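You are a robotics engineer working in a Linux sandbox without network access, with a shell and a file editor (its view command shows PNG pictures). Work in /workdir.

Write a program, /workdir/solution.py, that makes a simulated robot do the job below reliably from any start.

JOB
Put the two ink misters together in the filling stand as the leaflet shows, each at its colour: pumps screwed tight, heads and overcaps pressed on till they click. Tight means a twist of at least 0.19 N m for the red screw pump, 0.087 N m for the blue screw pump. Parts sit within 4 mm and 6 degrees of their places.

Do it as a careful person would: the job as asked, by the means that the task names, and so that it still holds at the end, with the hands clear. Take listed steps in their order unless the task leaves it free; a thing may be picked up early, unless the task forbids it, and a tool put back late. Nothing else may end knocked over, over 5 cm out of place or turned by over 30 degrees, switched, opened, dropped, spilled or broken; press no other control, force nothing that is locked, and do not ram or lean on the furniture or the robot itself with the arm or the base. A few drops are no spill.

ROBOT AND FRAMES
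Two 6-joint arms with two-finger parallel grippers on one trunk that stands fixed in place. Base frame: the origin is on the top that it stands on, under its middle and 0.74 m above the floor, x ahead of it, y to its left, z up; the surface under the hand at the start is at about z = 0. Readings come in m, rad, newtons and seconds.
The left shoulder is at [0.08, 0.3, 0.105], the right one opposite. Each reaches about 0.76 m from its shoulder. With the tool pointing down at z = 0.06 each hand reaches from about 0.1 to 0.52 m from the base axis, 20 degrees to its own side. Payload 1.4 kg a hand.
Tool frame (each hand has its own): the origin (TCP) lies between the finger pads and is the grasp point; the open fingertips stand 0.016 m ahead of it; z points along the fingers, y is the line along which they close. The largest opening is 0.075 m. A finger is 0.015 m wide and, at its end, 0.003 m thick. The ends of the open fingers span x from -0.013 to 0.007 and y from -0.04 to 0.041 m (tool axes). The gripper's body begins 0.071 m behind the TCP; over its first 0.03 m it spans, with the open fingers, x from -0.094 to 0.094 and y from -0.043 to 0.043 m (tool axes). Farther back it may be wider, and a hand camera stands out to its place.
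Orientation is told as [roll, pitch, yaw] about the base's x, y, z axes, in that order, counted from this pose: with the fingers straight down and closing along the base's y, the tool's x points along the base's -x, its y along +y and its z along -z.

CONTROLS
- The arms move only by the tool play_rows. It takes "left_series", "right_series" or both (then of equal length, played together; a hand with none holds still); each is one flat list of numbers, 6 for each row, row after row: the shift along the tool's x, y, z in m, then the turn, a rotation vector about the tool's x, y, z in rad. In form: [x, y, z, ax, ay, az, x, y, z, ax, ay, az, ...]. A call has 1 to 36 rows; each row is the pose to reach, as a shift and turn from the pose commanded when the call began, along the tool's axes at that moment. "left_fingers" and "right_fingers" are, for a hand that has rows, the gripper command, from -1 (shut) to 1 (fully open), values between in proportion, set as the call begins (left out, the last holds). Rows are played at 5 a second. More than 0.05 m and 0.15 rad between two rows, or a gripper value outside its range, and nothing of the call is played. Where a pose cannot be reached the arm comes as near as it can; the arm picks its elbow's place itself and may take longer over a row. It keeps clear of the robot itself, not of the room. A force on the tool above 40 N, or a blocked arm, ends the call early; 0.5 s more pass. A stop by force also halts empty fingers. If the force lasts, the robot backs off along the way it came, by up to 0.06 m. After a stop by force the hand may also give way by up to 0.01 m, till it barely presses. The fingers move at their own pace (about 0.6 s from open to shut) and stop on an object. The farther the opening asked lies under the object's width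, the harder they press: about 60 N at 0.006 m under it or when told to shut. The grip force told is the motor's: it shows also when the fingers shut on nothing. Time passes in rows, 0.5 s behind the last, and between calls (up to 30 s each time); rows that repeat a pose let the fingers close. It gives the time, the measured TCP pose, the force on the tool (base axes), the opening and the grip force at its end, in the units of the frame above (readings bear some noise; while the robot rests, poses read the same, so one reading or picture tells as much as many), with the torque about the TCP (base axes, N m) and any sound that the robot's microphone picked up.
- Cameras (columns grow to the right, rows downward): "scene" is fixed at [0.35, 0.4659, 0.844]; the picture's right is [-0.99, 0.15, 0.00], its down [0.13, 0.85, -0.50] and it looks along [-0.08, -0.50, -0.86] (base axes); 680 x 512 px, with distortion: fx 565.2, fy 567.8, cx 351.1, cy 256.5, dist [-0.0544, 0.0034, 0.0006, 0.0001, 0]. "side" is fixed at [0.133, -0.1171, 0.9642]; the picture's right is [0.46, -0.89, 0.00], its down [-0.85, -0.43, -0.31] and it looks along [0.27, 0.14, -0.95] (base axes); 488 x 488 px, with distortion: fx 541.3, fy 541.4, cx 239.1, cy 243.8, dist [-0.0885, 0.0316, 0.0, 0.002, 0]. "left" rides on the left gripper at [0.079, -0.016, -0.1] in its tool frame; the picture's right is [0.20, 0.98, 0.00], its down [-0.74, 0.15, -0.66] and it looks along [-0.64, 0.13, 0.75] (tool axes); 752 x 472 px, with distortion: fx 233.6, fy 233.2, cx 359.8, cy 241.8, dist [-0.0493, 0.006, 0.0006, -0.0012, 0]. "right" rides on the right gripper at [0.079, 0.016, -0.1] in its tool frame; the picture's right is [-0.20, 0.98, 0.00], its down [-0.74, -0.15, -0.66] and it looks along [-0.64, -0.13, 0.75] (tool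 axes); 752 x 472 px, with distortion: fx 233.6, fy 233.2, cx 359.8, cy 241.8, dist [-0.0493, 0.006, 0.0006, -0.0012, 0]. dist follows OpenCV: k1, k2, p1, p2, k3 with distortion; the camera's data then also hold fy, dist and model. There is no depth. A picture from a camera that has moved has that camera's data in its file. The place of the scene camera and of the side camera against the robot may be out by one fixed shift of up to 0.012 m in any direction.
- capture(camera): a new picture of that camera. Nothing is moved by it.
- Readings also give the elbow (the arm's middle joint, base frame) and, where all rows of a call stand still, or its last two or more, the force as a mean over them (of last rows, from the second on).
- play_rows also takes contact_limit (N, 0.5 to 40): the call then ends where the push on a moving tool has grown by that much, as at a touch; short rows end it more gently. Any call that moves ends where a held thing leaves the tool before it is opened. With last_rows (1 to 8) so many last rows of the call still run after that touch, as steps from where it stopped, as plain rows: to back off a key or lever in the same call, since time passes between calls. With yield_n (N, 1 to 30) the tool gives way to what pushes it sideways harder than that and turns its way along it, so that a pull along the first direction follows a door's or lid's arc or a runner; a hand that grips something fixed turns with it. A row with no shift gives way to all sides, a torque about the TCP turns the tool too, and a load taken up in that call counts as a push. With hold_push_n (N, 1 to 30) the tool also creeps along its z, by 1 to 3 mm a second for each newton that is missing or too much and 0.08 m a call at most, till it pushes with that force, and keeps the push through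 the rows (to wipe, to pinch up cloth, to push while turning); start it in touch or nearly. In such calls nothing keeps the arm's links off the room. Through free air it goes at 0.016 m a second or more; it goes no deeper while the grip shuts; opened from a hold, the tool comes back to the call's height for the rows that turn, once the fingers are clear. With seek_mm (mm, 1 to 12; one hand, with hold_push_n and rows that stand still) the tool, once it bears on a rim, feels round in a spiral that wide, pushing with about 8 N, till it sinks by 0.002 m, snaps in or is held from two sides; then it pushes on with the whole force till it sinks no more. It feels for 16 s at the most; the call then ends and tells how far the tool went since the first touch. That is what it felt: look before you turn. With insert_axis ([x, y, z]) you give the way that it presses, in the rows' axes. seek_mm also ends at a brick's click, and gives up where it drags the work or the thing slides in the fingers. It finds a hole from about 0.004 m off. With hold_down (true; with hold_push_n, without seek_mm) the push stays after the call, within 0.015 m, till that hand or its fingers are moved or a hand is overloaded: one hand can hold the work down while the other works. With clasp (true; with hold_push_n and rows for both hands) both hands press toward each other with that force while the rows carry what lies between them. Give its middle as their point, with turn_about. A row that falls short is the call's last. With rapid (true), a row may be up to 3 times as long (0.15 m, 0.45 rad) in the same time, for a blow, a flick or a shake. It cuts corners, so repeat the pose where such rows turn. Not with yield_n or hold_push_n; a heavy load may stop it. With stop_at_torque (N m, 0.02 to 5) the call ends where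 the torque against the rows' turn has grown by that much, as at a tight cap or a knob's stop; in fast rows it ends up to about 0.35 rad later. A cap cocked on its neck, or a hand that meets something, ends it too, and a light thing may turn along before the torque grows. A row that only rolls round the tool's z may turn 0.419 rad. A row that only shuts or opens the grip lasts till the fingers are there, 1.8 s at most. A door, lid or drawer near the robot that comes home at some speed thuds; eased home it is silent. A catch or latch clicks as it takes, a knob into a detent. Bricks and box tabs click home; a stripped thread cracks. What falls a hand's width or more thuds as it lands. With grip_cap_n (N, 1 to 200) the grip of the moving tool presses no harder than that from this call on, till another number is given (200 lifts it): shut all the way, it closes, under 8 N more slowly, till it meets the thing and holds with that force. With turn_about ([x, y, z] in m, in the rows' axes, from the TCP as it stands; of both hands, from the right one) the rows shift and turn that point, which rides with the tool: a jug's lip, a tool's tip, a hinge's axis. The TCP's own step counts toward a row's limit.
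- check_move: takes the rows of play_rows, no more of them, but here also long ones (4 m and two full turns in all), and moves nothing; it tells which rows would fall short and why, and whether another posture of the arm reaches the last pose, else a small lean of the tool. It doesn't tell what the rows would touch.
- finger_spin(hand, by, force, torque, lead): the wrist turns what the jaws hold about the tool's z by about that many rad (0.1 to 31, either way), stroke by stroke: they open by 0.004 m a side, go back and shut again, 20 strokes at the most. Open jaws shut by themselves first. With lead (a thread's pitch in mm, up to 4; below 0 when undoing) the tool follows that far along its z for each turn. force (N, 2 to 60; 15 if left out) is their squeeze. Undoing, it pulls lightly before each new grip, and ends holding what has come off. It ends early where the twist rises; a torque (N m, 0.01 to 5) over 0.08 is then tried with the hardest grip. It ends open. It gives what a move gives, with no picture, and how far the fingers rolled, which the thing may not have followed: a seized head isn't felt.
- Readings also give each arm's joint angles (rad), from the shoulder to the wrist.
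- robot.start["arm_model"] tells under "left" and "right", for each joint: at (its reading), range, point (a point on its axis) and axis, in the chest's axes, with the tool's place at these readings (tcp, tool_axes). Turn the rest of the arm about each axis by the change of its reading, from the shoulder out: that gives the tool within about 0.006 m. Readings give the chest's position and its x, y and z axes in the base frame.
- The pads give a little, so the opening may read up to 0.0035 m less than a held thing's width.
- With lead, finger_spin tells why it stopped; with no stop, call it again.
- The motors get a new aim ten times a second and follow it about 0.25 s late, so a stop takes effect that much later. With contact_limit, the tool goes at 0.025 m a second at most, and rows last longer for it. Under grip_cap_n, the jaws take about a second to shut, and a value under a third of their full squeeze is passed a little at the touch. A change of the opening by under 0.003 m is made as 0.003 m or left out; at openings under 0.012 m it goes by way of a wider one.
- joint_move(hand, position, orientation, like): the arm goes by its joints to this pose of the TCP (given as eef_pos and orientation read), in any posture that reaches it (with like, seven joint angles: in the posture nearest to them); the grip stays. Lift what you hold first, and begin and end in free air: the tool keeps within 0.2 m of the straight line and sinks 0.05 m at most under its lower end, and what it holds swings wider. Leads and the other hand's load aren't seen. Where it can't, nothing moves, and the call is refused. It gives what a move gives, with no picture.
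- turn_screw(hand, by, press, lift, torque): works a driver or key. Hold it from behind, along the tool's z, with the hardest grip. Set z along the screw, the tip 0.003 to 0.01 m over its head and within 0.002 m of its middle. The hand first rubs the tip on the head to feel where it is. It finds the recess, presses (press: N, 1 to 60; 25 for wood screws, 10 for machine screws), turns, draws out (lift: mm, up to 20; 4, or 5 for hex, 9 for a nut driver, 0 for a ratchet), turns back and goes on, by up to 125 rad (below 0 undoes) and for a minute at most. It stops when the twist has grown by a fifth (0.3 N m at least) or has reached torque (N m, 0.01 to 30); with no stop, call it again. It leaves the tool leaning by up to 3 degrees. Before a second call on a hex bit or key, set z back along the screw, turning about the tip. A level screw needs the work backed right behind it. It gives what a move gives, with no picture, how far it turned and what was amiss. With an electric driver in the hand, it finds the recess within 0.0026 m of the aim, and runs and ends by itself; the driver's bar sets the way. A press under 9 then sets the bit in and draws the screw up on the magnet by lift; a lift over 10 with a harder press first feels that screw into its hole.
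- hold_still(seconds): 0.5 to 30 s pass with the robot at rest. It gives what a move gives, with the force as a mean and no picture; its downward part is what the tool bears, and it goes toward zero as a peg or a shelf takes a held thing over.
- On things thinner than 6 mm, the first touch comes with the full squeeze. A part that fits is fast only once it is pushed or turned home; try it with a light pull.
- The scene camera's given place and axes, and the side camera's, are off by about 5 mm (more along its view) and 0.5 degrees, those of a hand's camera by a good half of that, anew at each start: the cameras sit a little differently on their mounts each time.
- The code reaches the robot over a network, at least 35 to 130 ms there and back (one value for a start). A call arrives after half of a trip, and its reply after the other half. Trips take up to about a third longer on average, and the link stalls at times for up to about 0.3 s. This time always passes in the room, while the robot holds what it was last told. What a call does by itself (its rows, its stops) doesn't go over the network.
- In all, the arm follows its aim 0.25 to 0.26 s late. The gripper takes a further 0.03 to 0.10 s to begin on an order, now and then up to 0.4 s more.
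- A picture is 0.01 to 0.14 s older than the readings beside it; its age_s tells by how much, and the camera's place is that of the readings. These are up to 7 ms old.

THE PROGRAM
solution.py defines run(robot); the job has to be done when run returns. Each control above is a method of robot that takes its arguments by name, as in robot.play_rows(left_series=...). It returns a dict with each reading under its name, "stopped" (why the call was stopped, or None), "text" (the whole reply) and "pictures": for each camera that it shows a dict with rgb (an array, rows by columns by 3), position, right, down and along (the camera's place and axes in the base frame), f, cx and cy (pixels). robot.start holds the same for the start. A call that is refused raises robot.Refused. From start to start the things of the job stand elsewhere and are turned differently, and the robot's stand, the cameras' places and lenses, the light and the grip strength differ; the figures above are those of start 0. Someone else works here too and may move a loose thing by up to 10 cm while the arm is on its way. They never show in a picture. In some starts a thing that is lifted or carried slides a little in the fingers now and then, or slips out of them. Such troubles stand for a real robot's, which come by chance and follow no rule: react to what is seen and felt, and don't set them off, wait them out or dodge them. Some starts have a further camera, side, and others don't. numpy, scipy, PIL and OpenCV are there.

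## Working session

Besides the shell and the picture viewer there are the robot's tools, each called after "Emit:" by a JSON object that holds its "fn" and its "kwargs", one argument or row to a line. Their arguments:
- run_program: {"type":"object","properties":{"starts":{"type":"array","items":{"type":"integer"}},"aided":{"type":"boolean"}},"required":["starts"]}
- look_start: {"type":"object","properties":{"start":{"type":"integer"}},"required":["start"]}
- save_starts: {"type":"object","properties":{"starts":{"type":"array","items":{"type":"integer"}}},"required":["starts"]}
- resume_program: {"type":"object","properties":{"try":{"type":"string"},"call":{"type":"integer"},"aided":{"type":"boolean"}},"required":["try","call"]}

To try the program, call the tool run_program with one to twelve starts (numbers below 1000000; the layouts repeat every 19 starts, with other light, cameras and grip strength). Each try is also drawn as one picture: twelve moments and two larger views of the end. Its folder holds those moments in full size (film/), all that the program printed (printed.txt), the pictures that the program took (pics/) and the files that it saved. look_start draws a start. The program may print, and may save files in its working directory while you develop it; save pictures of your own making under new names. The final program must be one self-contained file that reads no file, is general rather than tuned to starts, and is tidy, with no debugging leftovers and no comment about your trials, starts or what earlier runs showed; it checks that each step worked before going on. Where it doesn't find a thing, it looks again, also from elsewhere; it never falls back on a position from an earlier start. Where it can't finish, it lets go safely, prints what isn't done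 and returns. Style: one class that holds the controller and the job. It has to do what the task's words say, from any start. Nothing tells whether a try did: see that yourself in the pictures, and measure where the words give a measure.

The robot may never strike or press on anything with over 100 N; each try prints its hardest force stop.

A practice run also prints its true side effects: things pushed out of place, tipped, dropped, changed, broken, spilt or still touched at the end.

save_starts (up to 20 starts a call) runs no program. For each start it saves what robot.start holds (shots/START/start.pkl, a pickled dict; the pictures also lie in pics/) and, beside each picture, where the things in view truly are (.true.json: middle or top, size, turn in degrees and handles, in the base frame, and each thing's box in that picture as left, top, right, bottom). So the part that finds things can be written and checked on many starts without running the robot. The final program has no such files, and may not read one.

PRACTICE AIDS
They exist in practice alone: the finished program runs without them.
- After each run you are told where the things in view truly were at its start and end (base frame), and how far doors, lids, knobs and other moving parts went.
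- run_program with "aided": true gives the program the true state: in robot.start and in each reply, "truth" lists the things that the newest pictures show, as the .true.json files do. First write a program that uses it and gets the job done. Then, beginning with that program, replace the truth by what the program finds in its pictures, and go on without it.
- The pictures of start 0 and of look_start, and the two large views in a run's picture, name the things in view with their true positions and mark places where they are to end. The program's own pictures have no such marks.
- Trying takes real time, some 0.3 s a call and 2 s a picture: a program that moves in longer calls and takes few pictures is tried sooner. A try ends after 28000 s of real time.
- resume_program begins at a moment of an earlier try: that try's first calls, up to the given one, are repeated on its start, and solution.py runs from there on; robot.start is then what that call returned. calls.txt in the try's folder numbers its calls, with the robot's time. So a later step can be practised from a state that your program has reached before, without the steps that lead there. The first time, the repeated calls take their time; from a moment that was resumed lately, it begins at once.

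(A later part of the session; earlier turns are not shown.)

```bash
cd /workdir; mkdir -p view; python3 -c "
import pickle, numpy as np, cv2
ims=[]
for s in range(19):
    d=pickle.load(open(f'shots/{s}/start.pkl','rb'))
    p=d['pictures']['scene']
    print(s,p['rgb'].shape,p['position'],p['along'],p['f'], ('side' in d['pictures']) and (d['pictures']['side']['position'],d['pictures']['side']['rgb'].shape,d['pictures']['side']['f']), d['pictures']['left']['rgb'].shape, d['pictures']['left']['f'], d['left_eef_pos'], d['right_eef_pos'], d['chest position'])
    im=cv2.resize(p['rgb'],(680,512)).copy()
    cv2.putText(im,str(s),(10,30),0,1,(255,255,0),2)
    ims.append(im)
ims.append(ims[0]*0)
for k in range(0,20,6):
    g=ims[k:k+6]
    while len(g)<6: g.append(ims[0]*0)
    cv2.imwrite(f'view/scenes{k}.png',np.vstack([np.hstack(g[:3]),np.hstack(g[3:])])[:,:,::-1])
"
```

```text
0 (512, 680, 3) [0.35   0.4659 0.844 ] [-0.0767 -0.4981 -0.8637] 565.2 (array([ 0.133 , -0.1171,  0.9642]), (488, 488, 3), 541.3) (472, 752, 3) 233.6 [0.398, 0.2946, 0.1143] [0.3986, -0.2945, 0.1217] [0.0002, -0.0001, 0.1052]
1 (512, 680, 3) [0.0462 0.0497 0.9314] [ 0.3273 -0.0426 -0.944 ] 658.3 (array([ 0.0877, -0.7402,  0.3196]), (488, 488, 3), 537.0) (472, 752, 3) 233.6 [0.3979, 0.2947, 0.1145] [0.3979, -0.2946, 0.1217] [0.0, -0.0002, 0.1049]
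2 (512, 680, 3) [ 0.0042 -0.0665  0.9415] [ 0.3445  0.1242 -0.9305] 600.9 (array([ 0.1898, -0.7025,  0.5189]), (488, 488, 3), 583.1) (472, 752, 3) 233.6 [0.3989, 0.2939, 0.1095] [0.3981, -0.2952, 0.1216] [0.0001, 0.0002, 0.1049]
3 (512, 680, 3) [ 0.0082 -0.07    0.9097] [ 0.3365  0.0706 -0.939 ] 587.8 (array([ 0.2425, -0.7172,  0.4725]), (488, 488, 3), 520.5) (472, 752, 3) 233.6 [0.3973, 0.2933, 0.1139] [0.3981, -0.2948, 0.1217] [-0.0001, -0.0, 0.105]
4 (512, 680, 3) [ 0.0119 -0.0324  0.9565] [ 0.2872  0.027  -0.9575] 632.3 (array([ 0.2693, -0.7338,  0.4669]), (488, 488, 3), 542.3) (472, 752, 3) 233.6 [0.3974, 0.2946, 0.1145] [0.3976, -0.2949, 0.1219] [-0.0001, 0.0002, 0.1052]
5 (512, 680, 3) [0.1596 0.1576 0.9159] [ 0.2339 -0.2482 -0.94  ] 595.1 (array([ 0.0378, -0.6869,  0.3471]), (488, 488, 3), 502.6) (472, 752, 3) 233.6 [0.398, 0.2937, 0.1164] [0.3978, -0.2942, 0.123] [0.0, -0.0001, 0.105]
6 (512, 680, 3) [ 0.2864 -0.1202  0.9513] [ 0.0048  0.1342 -0.9909] 568.5 (array([ 0.0872, -0.7093,  0.4031]), (488, 488, 3), 497.2) (472, 752, 3) 233.6 [0.3975, 0.2946, 0.1141] [0.398, -0.2946, 0.1218] [-0.0001, 0.0, 0.1049]
7 (512, 680, 3) [-0.1383  0.4233  0.689 ] [ 0.4758 -0.6194 -0.6245] 601.7 (array([ 0.0812, -0.1672,  0.9231]), (488, 488, 3), 493.2) (472, 752, 3) 233.6 [0.3977, 0.2941, 0.1137] [0.3981, -0.2951, 0.1218] [0.0, -0.0001, 0.1049]
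8 (512, 680, 3) [-0.4263 -1.0712  0.966 ] [ 0.4904  0.707  -0.5096] 663.3 (array([ 0.1001, -0.704 ,  0.3831]), (488, 488, 3), 500.8) (472, 752, 3) 233.6 [0.3974, 0.2948, 0.1175] [0.3984, -0.295, 0.1243] [0.0002, -0.0, 0.1047]
9 (512, 680, 3) [ 0.0725 -0.4122  0.851 ] [ 0.2588  0.6136 -0.746 ] 663.3 (array([ 0.0602, -1.0785,  0.516 ]), (488, 488, 3), 598.0) (472, 752, 3) 233.6 [0.398, 0.2945, 0.1183] [0.3978, -0.2956, 0.1219] [0.0, 0.0001, 0.1049]
10 (512, 680, 3) [0.271  0.0785 0.9984] [ 0.0344 -0.0625 -0.9975] 503.4 (array([-0.2541, -0.7531,  1.4396]), (488, 488, 3), 598.0) (472, 752, 3) 233.6 [0.3981, 0.2945, 0.1142] [0.3983, -0.2948, 0.1217] [0.0001, 0.0002, 0.1051]
11 (512, 680, 3) [0.1008 0.2127 0.9373] [ 0.2044 -0.3932 -0.8964] 627.0 (array([ 0.1079, -0.7818,  0.3785]), (488, 488, 3), 516.7) (472, 752, 3) 233.6 [0.3976, 0.2945, 0.1144] [0.3982, -0.2949, 0.1219] [0.0, -0.0001, 0.105]
12 (512, 680, 3) [-0.0162 -0.3691  0.836 ] [ 0.3659  0.5728 -0.7335] 663.3 (array([-0.4235, -0.7782,  0.6344]), (488, 488, 3), 598.0) (472, 752, 3) 233.6 [0.3978, 0.295, 0.1137] [0.3977, -0.2948, 0.1218] [0.0, 0.0, 0.1051]
13 (512, 680, 3) [ 0.1592 -0.1528  0.9459] [ 0.2181  0.1916 -0.9569] 581.4 (array([ 0.2126, -0.7652,  0.3194]), (488, 488, 3), 598.0) (472, 752, 3) 233.6 [0.3984, 0.2944, 0.1143] [0.3979, -0.2948, 0.1224] [-0.0, -0.0002, 0.105]
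14 (512, 680, 3) [0.1638 0.0985 0.9668] [ 0.1436 -0.1435 -0.9792] 629.2 (array([-0.4604, -1.7731,  0.9025]), (488, 488, 3), 598.0) (472, 752, 3) 233.6 [0.3974, 0.2943, 0.114] [0.3975, -0.2944, 0.1215] [-0.0001, 0.0001, 0.1049]
15 (512, 680, 3) [-0.0022 -0.333   0.8117] [ 0.4129  0.4251 -0.8055] 663.3 (array([-0.4667, -1.2147,  0.673 ]), (488, 488, 3), 598.0) (472, 752, 3) 233.6 [0.3979, 0.2943, 0.1086] [0.3984, -0.295, 0.1219] [-0.0, 0.0001, 0.1051]
16 (512, 680, 3) [ 0.1254 -0.0652  1.0055] [ 0.1514  0.0481 -0.9873] 546.9 (array([-0.3171, -1.3877,  0.6814]), (488, 488, 3), 598.0) (472, 752, 3) 233.6 [0.3976, 0.2944, 0.1185] [0.3981, -0.295, 0.1249] [-0.0, -0.0001, 0.105]
17 (512, 680, 3) [ 0.061  -0.0627  0.9497] [ 0.241   0.0329 -0.97  ] 605.9 (array([ 0.0801, -0.7548,  0.306 ]), (488, 488, 3), 504.0) (472, 752, 3) 233.6 [0.3985, 0.2942, 0.1214] [0.3982, -0.2955, 0.1217] [-0.0001, -0.0, 0.1051]
18 (512, 680, 3) [0.3557 0.5111 0.7692] [-0.0771 -0.6106 -0.7882] 525.5 (array([ 0.1458, -0.0546,  0.9464]), (488, 488, 3), 530.4) (472, 752, 3) 233.6 [0.3955, 0.2946, 0.1172] [0.3983, -0.2946, 0.1218] [0.0, 0.0001, 0.1051]
```

View /workdir/view/scenes0.png

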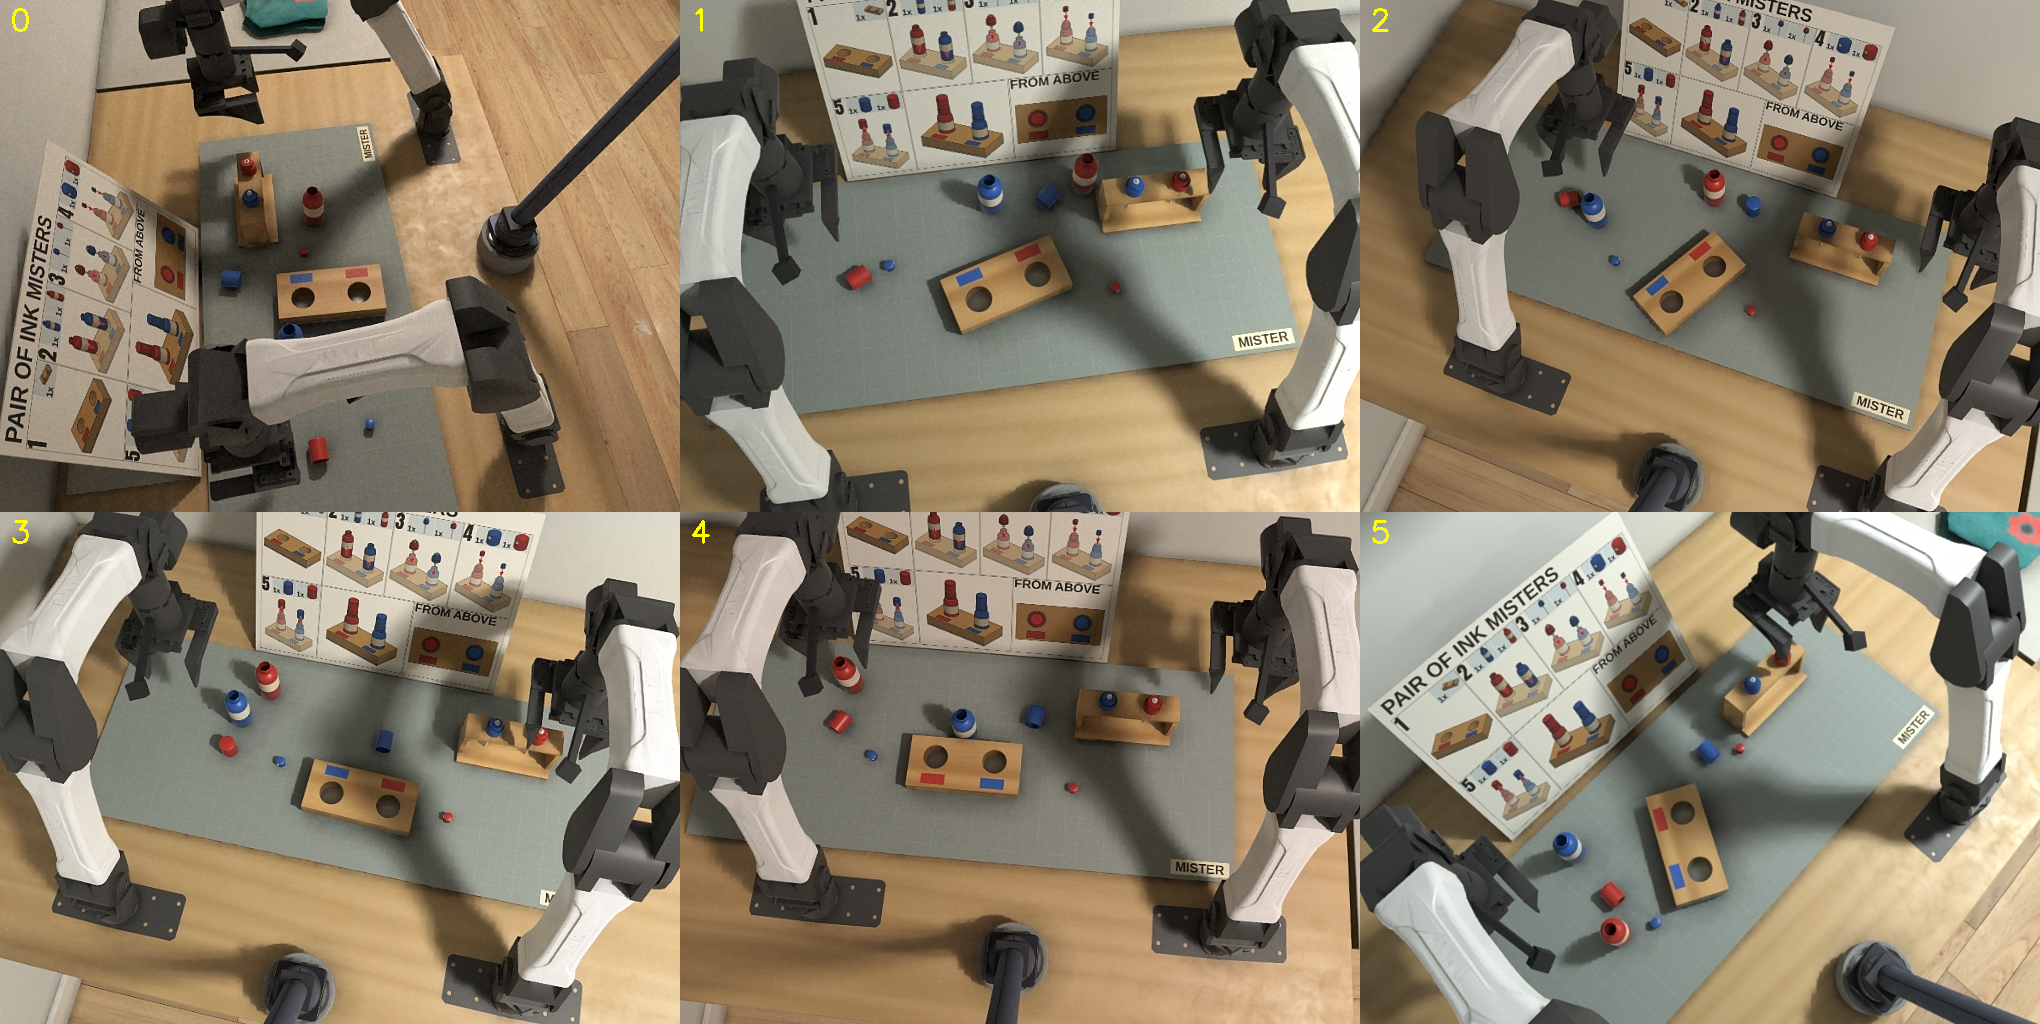

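View /workdir/view/scenes6.png

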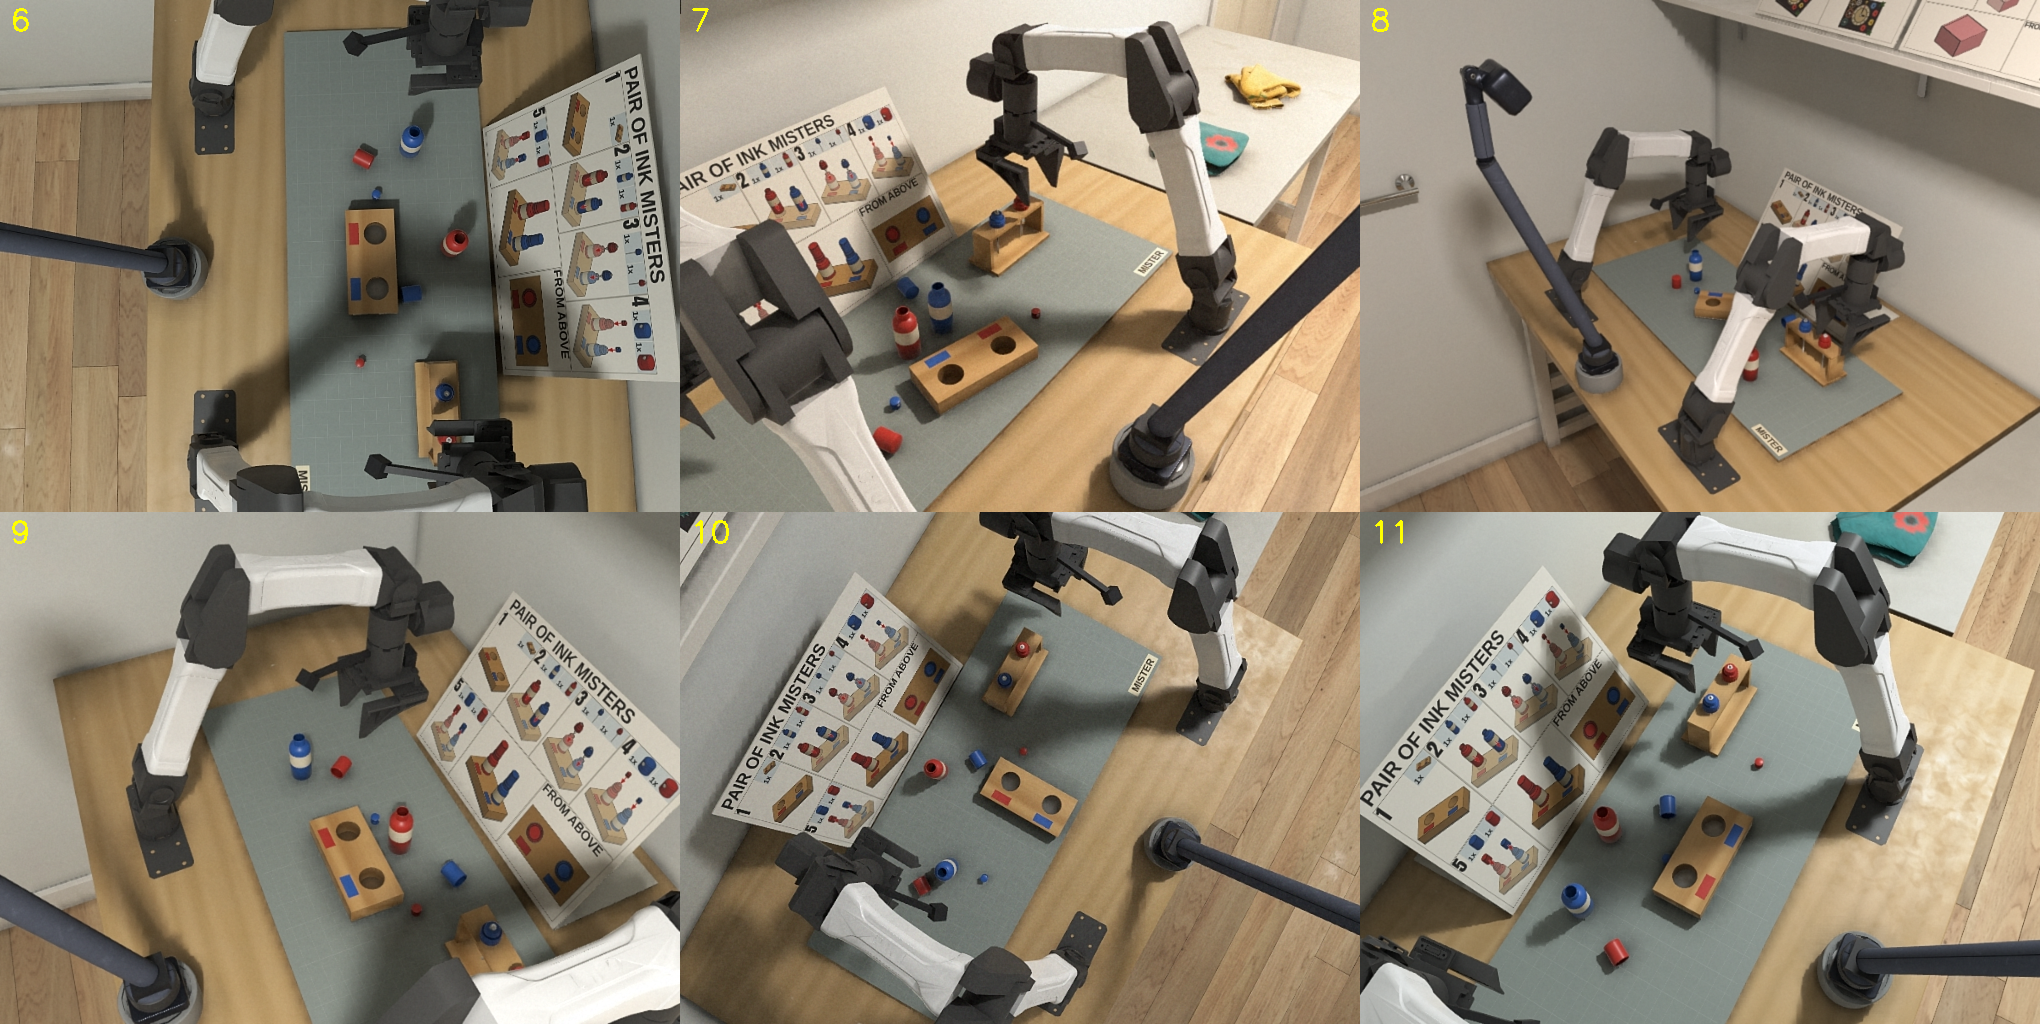

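View /workdir/view/scenes12.png

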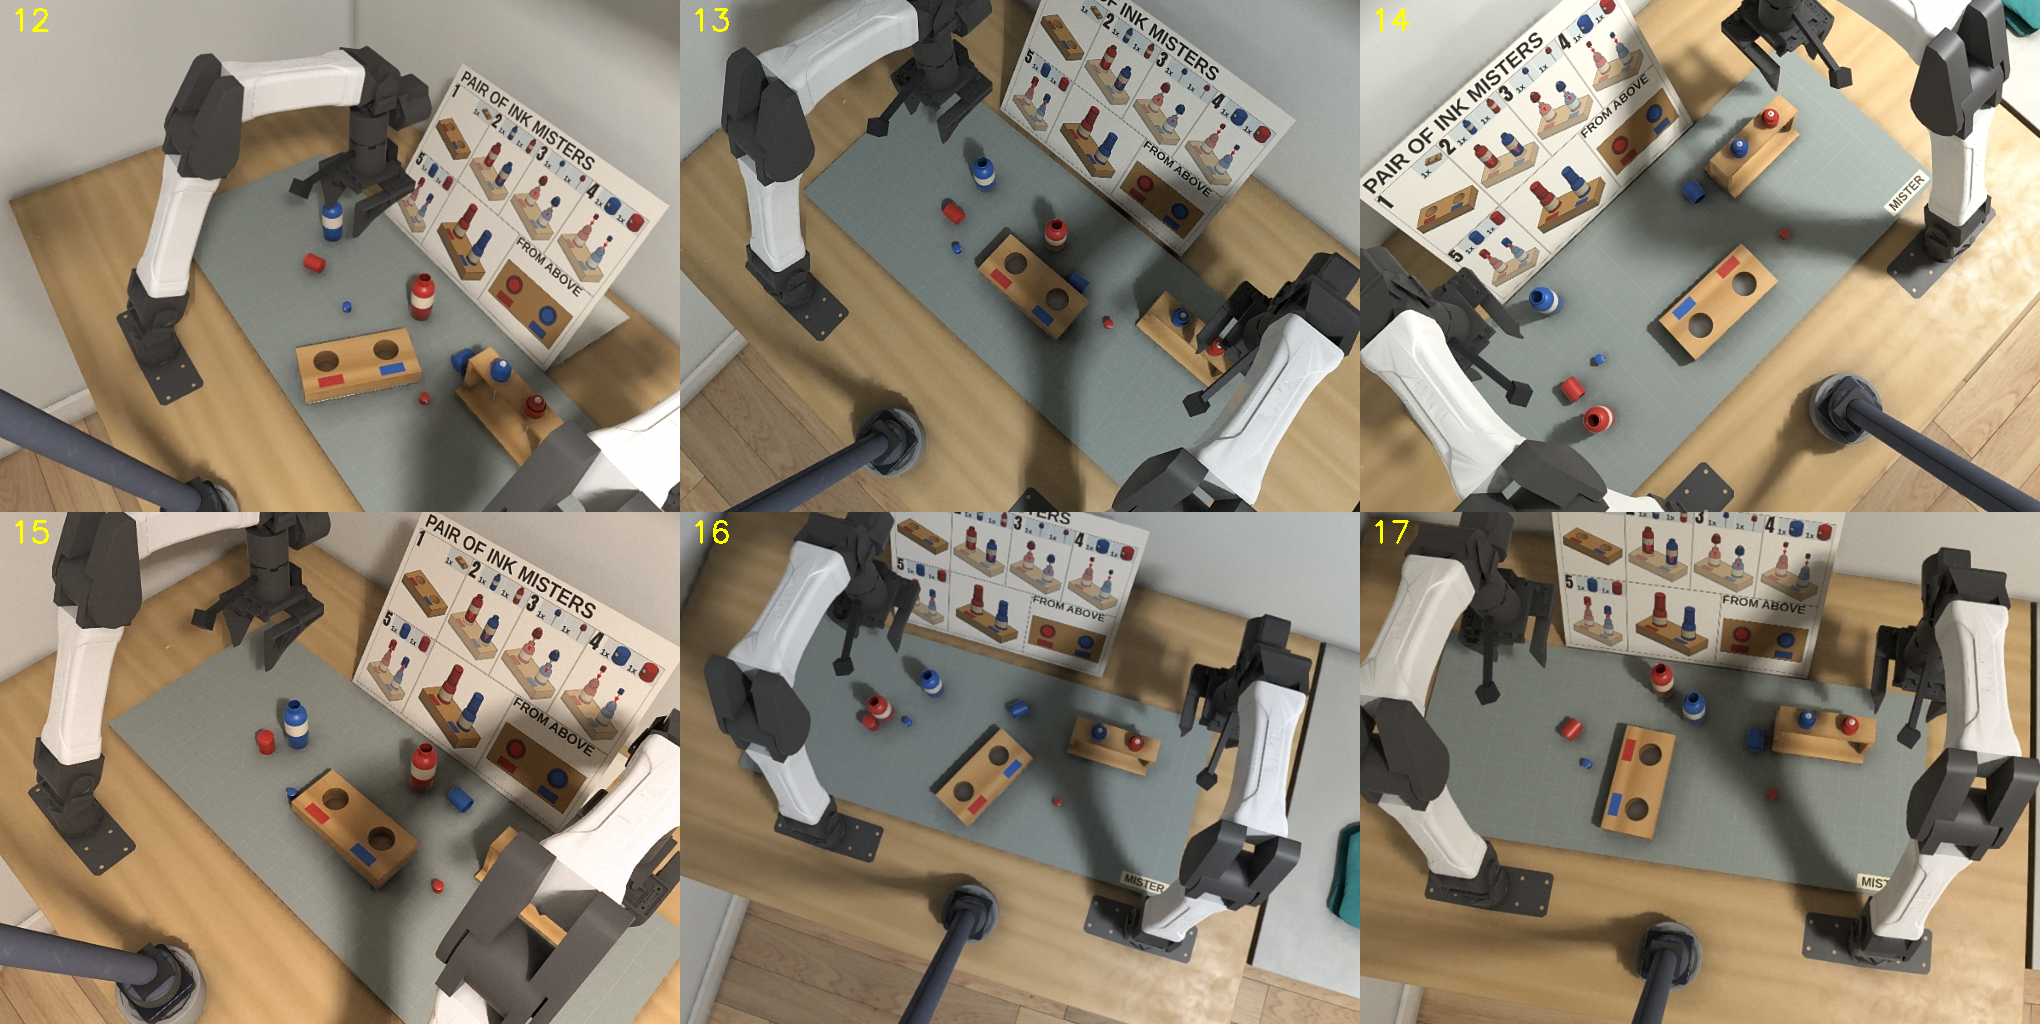

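```bash
cd /workdir; cat > cam.py <<'EOF'
import numpy as np, cv2, pickle, json
def project(p, P):
    P=np.atleast_2d(P)-p['position']
    z=P@p['along']; x=P@p['right']/z; y=P@p['down']/z
    k1,k2,p1,p2,k3=p['dist']
    r2=x*x+y*y; g=1+k1*r2+k2*r2*r2+k3*r2**3
    xd=x*g+2*p1*x*y+p2*(r2+2*x*x); yd=y*g+p1*(r2+2*y*y)+2*p2*x*y
    return np.stack([p['f']*xd+p['cx'],p['fy']*yd+p['cy']],-1)
def load(s): return pickle.load(open(f'shots/{s}/start.pkl','rb'))
def truth(s):
    things={}
    for c in ['scene','side','left','right']:
        for t in json.load(open(f'shots/{s}/pics/000_{c}.true.json'))['things']:
            things.setdefault(t['name'],t)
    return things
EOF
python3 -c "
from cam import *
d=load(12); im=d['pictures']['scene']['rgb']
H=cv2.getPerspectiveTransform(np.float32([[463,64],[670,205],[547,365],[383,215]]),np.float32([[0,0],[1260,0],[1260,900],[0,900]]))
cv2.imwrite('view/leaf.png',cv2.warpPerspective(im,H,(1260,900),flags=cv2.INTER_CUBIC)[:,:,::-1])
ims=[]
for s in range(12):
    im=load(s)['pictures']['side']['rgb'].copy(); cv2.putText(im,str(s),(10,30),0,1,(255,255,0),2); ims.append(im)
cv2.imwrite('view/sides.png',np.vstack([np.hstack(ims[i:i+4]) for i in (0,4,8)])[:,:,::-1])
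"
```

```text
(no output)
```

View /workdir/view/leaf.png

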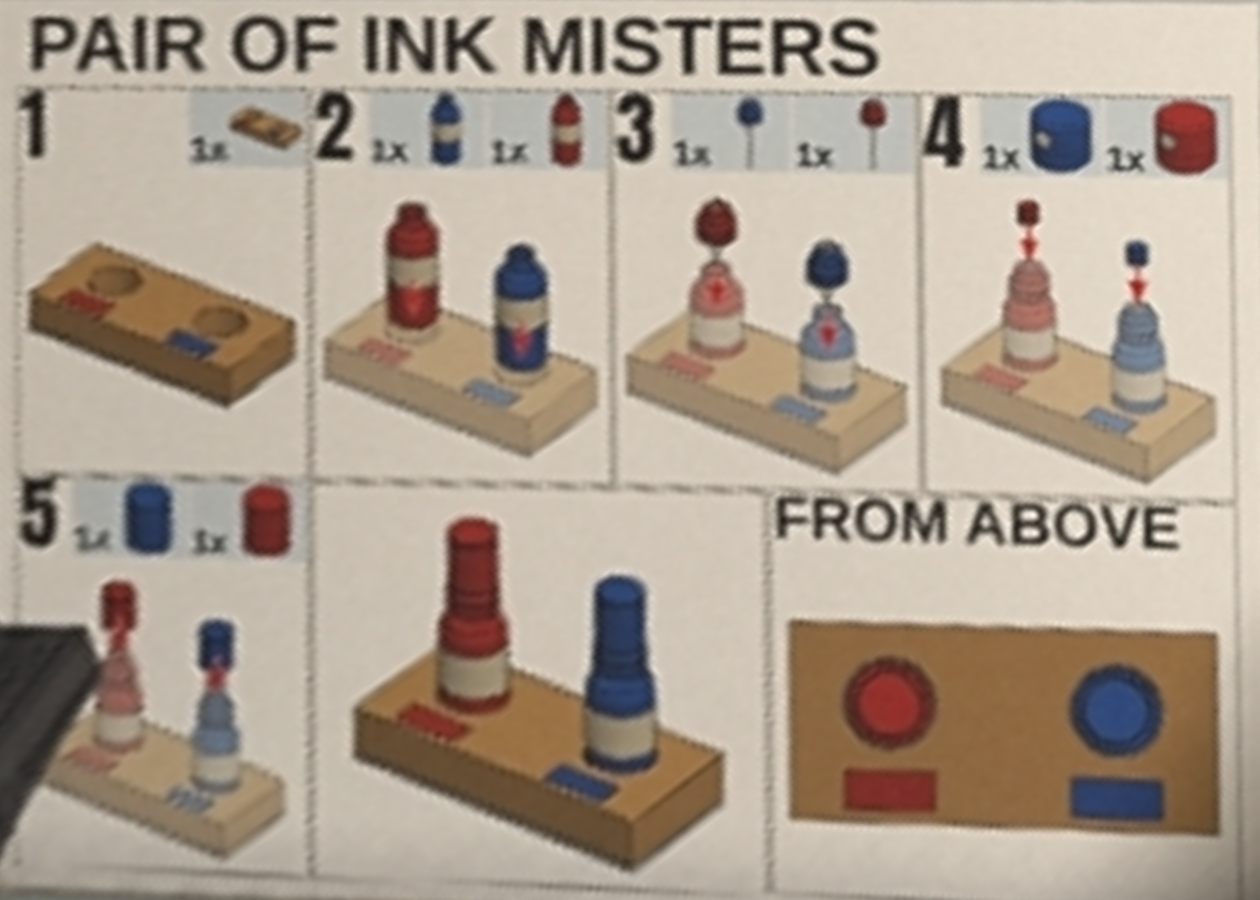

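View /workdir/view/sides.png

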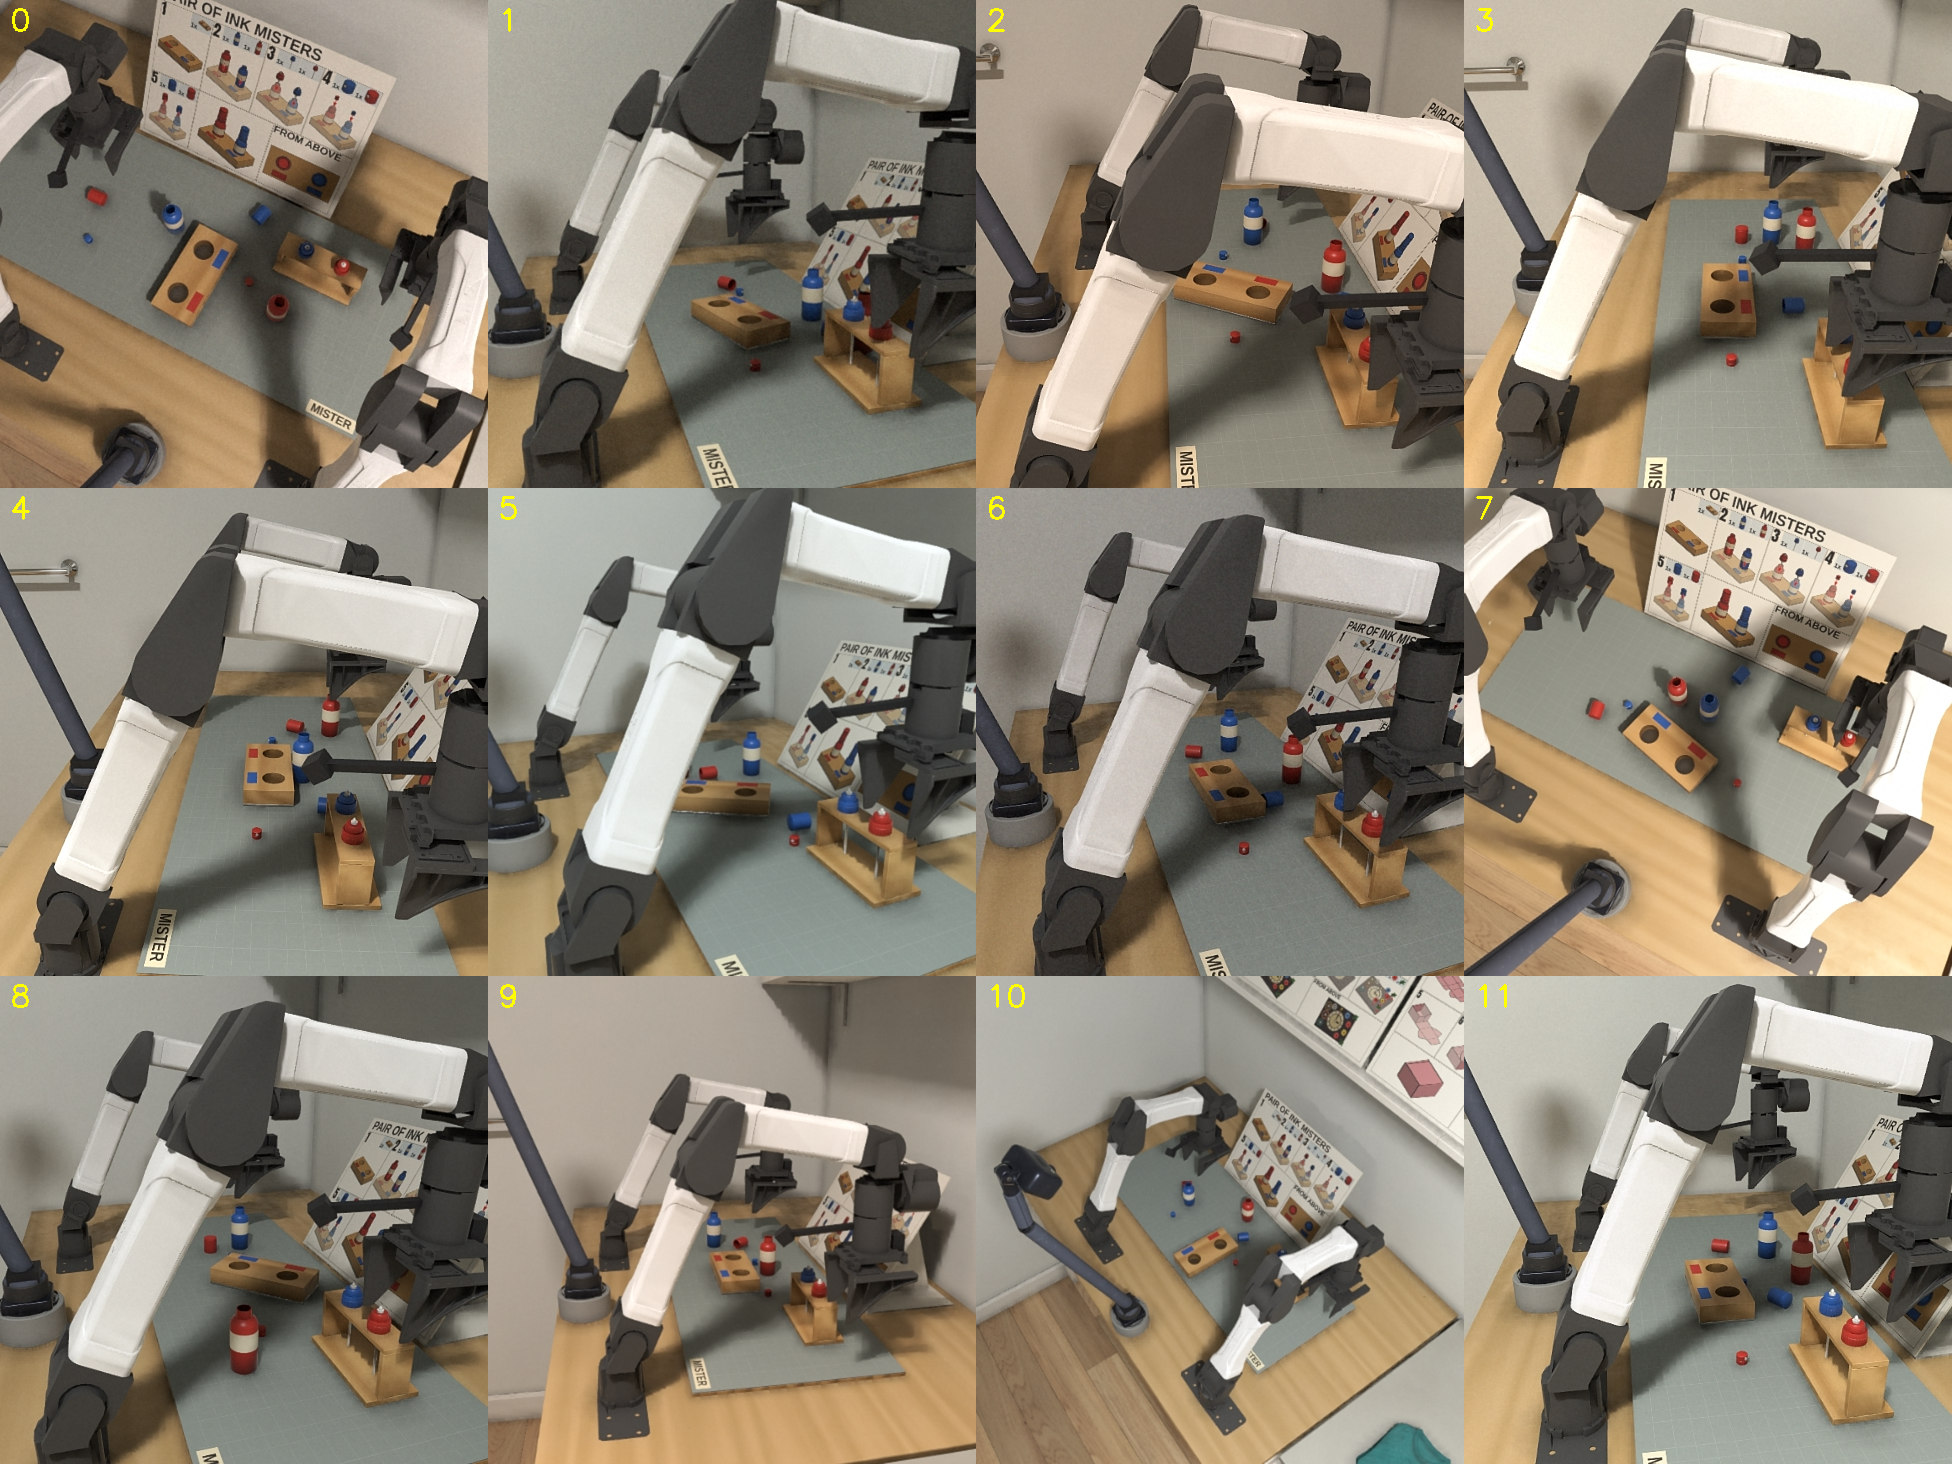

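```bash
cd /workdir; cat > kin.py <<'EOF'
import numpy as np
from scipy.spatial.transform import Rotation as Rot
DOWN=np.diag([-1.,1.,-1.])
def rotv(v): return Rot.from_rotvec(v).as_matrix()
def logv(R): return Rot.from_matrix(R).as_rotvec()
def rpy(o): return Rot.from_euler('xyz',o).as_matrix()@DOWN
IDX=[0,1,3,4,5,6]
class Arm:
    def __init__(s,start,side):
        m=start['arm_model'][side]
        s.at=np.array(m['at'])[IDX]; s.rng=np.array(m['range'])[IDX]
        c=np.array([0,0,0.105])
        s.pt=np.array(m['point'])[IDX]+c; s.ax=np.array(m['axis'])[IDX]; s.ax/=np.linalg.norm(s.ax,axis=1)[:,None]
        s.tcp=np.array(m['tcp'])+c
        u,_,v=np.linalg.svd(np.array(m['tool_axes']).T); s.R0=u@v
    def fk(s,q,full=False):
        R=np.eye(3);t=np.zeros(3);P=[];A=[]
        for i in range(6):
            P.append(R@s.pt[i]+t);A.append(R@s.ax[i])
            Ri=rotv(s.ax[i]*(q[i]-s.at[i]))
            t=t+R@(s.pt[i]-Ri@s.pt[i]);R=R@Ri
        p=R@s.tcp+t;Rt=R@s.R0
        if full:
            P=np.array(P);A=np.array(A)
            return p,Rt,np.vstack([np.cross(A,p-P).T,A.T]),P
        return p,Rt
    def ik(s,p,R,q0=None):
        q=np.array(s.at if q0 is None else q0,float)
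        for _ in range(60):
            p1,R1,J,_=s.fk(q,True)
            e=np.r_[p-p1,0.2*logv(R@R1.T)];J=J.copy();J[3:]*=0.2
            if np.linalg.norm(e)<1e-5: break
            dq=J.T@np.linalg.solve(J@J.T+1e-5*np.eye(6),e)
            q=q+dq*min(1,0.4/np.abs(dq).max())
        return q,np.linalg.norm(e)
EOF
python3 -c "
from kin import *; from cam import *
d=load(0); a=Arm(d,'right')
print(a.fk(a.at), rpy(d['right_orientation']))
np.set_printoptions(precision=2,suppress=True,linewidth=200)
for z in [0.015,0.06,0.1,0.14,0.18,0.2,0.22,0.25,0.3]:
    row=[]
    for r in np.arange(0.1,0.68,0.04):
        q,e=a.ik(np.array([0.06+r,-0.3,z]),DOWN)
        m=min((q-a.rng[:,0]).min(),(a.rng[:,1]-q).min())
        row.append(m if e<1e-3 else -9)
    print(z,np.array(row))
print(np.arange(0.1,0.68,0.04))
"
cat > solution.py <<'EOF'
import os,sys,time
import numpy as np
def run(robot):
    print(os.getcwd(), os.listdir('.'), sys.version)
    print([a for a in dir(robot) if not a.startswith('_')])
    t=time.time()
    r=robot.play_rows(left_series=[0,0,-0.02,0,0,0, 0,0,-0.04,0,0,0],right_series=[0,0,-0.02,0,0,0, 0,0,-0.04,0,0,0])
    print(time.time()-t, {k:(v if k!='pictures' else list(v)) for k,v in r.items()})
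    t=time.time()
    r=robot.capture(camera='left')
    print(time.time()-t, {k:(v if k!='pictures' else list(v)) for k,v in r.items()})
    t=time.time()
    r=robot.hold_still(seconds=1)
    print(time.time()-t, {k:(v if k!='pictures' else list(v)) for k,v in r.items()})
    t=time.time()
    r=robot.check_move(left_series=[0,0,-0.1,0,0,0, 0,0,-0.2,0,0,0])
    print(time.time()-t, {k:(v if k!='pictures' else list(v)) for k,v in r.items()})
EOF
```

```text
(array([ 0.3985, -0.2945,  0.1217]), array([[-0.99979415,  0.00621949, -0.01931248],
       [ 0.00598048,  0.99990512,  0.01240913],
       [ 0.01938782,  0.01229108, -0.99973649]])) [[-0.99980701  0.00524653 -0.01893202]
 [ 0.00499908  0.99990177  0.01309446]
 [ 0.01899886  0.01299729 -0.99973502]]
0.015 [ 0.45  0.56  0.67  0.67  0.65  0.6   0.54  0.45  0.32  0.1  -9.   -9.   -9.   -9.   -9.  ]
0.06 [ 0.35  0.43  0.47  0.48  0.47  0.43  0.37  0.29  0.15 -9.   -9.   -9.   -9.   -9.   -9.  ]
0.1 [ 0.19  0.26  0.3   0.32  0.31  0.28  0.22  0.13 -0.04 -9.   -9.   -9.   -9.   -9.   -9.  ]
0.14 [ 0.04  0.1   0.14  0.16  0.15  0.12  0.06 -0.06 -9.   -9.   -9.   -9.   -9.   -9.   -9.  ]
0.18 [-0.11 -0.05 -0.01  0.   -0.01 -0.05 -0.13 -0.33 -9.   -9.   -9.   -9.   -9.   -9.   -9.  ]
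0.2 [-0.18 -0.13 -0.09 -0.08 -0.1  -0.14 -0.24 -9.   -9.   -9.   -9.   -9.   -9.   -9.   -9.  ]
0.22 [-0.25 -0.2  -0.17 -0.17 -0.19 -0.24 -0.39 -9.   -9.   -9.   -9.   -9.   -9.   -9.   -9.  ]
0.25 [-0.37 -0.32 -0.3  -0.3  -0.34 -0.44 -9.   -9.   -9.   -9.   -9.   -9.   -9.   -9.   -9.  ]
0.3 [-0.57 -0.55 -0.54 -0.59 -9.   -9.   -9.   -9.   -9.   -9.   -9.   -9.   -9.   -9.   -9.  ]
[0.1  0.14 0.18 0.22 0.26 0.3  0.34 0.38 0.42 0.46 0.5  0.54 0.58 0.62 0.66]
```

Emit:
{"fn": "run_program", "kwargs": {
  "starts": [0],
  "aided": true
}}

```text
start 0: the program ran to its end; ended at 3 s after 4 calls; force stops 0; side effects: none; picture: runs/002_start0/film.png
truly, at the start (base frame, m): filling stand middle [0.315, 0.053, 0.023], turned -2.0 degrees; red spray bottle middle [0.323, -0.105, 0.051], turned 79.0 degrees; blue spray bottle middle [0.385, 0.134, 0.051], turned -104.0 degrees; red screw pump middle [0.425, -0.173, 0.066], turned -90.0 degrees; red spray head middle [0.349, -0.038, 0.015], turned -115.0 degrees; red overcap middle [0.366, 0.292, 0.021], turned -88.0 degrees; blue screw pump middle [0.425, -0.107, 0.066], turned -90.0 degrees; blue spray head middle [0.287, 0.266, 0.015], turned 109.0 degrees; blue overcap middle [0.473, -0.001, 0.021], turned 166.0 degrees; pump rack middle [0.425, -0.14, 0.045], turned -90.0 degrees; mister project board middle [0.355, 0.1, 0.004], turned -90.0 degrees; mister leaflet middle [0.629, 0.09, 0.133], turned -91.0 degrees; folded teal t-shirt middle [0.326, -0.704, 0.01], turned -91.0 degrees; folded teal t-shirt middle [0.321, -0.709, 0.03], turned -89.0 degrees
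truly, at the end (base frame, m): filling stand middle [0.315, 0.053, 0.023], turned -2.0 degrees; red spray bottle middle [0.323, -0.105, 0.051], turned 79.0 degrees; blue spray bottle middle [0.385, 0.134, 0.051], turned -104.0 degrees; red screw pump middle [0.425, -0.173, 0.066], turned -90.0 degrees; red spray head middle [0.349, -0.038, 0.015], turned -115.0 degrees; red overcap middle [0.366, 0.292, 0.021], turned -88.0 degrees; blue screw pump middle [0.425, -0.107, 0.066], turned -90.0 degrees; blue spray head middle [0.287, 0.266, 0.015], turned 109.0 degrees; blue overcap middle [0.473, -0.001, 0.021], turned 166.0 degrees; pump rack middle [0.425, -0.14, 0.045], turned -90.0 degrees; mister project board middle [0.355, 0.1, 0.004], turned -90.0 degrees; mister leaflet middle [0.629, 0.09, 0.133], turned -91.0 degrees; folded teal t-shirt middle [0.326, -0.704, 0.01], turned -91.0 degrees; folded teal t-shirt middle [0.321, -0.709, 0.03], turned -89.0 degrees
.043]}], 'pictures': []}
0.1023716926574707 {'stopped': None, 'text': 'left hand would fall short: row 1, 2 (row 1: joint 4 at its end (1 is at the shoulder); short by 0.099 m and 0.0 rad; no clear posture reaches the last pose from here)', 'left hand would fall short': 'row 1, 2 (row 1: joint 4 at its end (1 is at the shoulder); short by 0.099 m and 0.0 rad; no clear posture reaches the last pose from here)', 'truth': [{'name': 'filling stand', 'centre': [0.315, 0.053, 0.023], 'size': [0.17, 0.08, 0.03], 'yaw': -2.0, 'tilt': 0, 'foot_top_z': [0.008, 0.038]}, {'name': 'red spray bottle', 'centre': [0.323, -0.105, 0.051], 'size': [0.035, 0.035, 0.086], 'yaw': 79.0, 'tilt': 0, 'foot_top_z': [0.008, 0.094]}, {'name': 'blue spray bottle', 'centre': [0.385, 0.134, 0.051], 'size': [0.035, 0.035, 0.086], 'yaw':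 -104.0, 'tilt': 0, 'foot_top_z': [0.008, 0.094]}, {'name': 'red screw pump', 'centre': [0.425, -0.173, 0.066], 'size': [0.027, 0.027, 0.093], 'yaw': -90.0, 'tilt': 0, 'foot_top_z': [0.019, 0.112]}, {'name': 'red spray head', 'centre': [0.349, -0.038, 0.015], 'size': [0.014, 0.014, 0.013], 'yaw': -115.0, 'tilt': 0, 'foot_top_z': [0.008, 0.021]}, {'name': 'red overcap', 'centre': [0.366, 0.292, 0.021], 'size': [0.026, 0.026, 0.031], 'yaw': -88.0, 'tilt': 90, 'foot_top_z': [0.008, 0.034]}, {'name': 'blue screw pump', 'centre': [0.425, -0.107, 0.066], 'size': [0.027, 0.027, 0.093], 'yaw': -90.0, 'tilt': 0, 'foot_top_z': [0.019, 0.112]}, {'name': 'blue spray head', 'centre': [0.287, 0.266, 0.015], 'size': [0.014, 0.014, 0.013], 'yaw': 109.0, 'tilt': 0, 'foot_top_z': [0.008, 0.021]}, {'name': 'blue overcap', 'centre': [0.473, -0.001, 0.021], 'size': [0.026, 0.026, 0.031], 'yaw': 166.0, 'tilt': 90, 'foot_top_z': [0.008, 0.034]}, {'name': 'pump rack', 'centre': [0.425, -0.14, 0.045], 'size': [0.15, 0.07, 0.074], 'yaw': -90.0, 'tilt': 0, 'foot_top_z': [0.008, 0.082]}, {'name': 'mister project board', 'centre': [0.355, 0.1, 0.004], 'size': [0.84, 0.34, 0.008], 'yaw': -90.0, 'tilt': 0, 'foot_top_z': [0.0, 0.008]}, {'name': 'mister leaflet', 'centre': [0.629, 0.09, 0.133], 'size': [0.42, 0.193, 0.265], 'yaw': -91.0, 'tilt': 0, 'foot_top_z': [0.0, 0.265]}, {'name': 'folded teal t-shirt', 'centre': [0.326, -0.704, 0.01], 'size': [0.18, 0.199, 0.02], 'yaw': -91.0, 'tilt': 0, 'foot_top_z': [-0.002, 0.022]}, {'name': 'folded teal t-shirt', 'centre': [0.321, -0.709, 0.03], 'size': [0.18, 0.199, 0.02], 'yaw': -89.0, 'tilt': 0, 'foot_top_z': [0.018, 0.043]}], 'pictures': []}
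```

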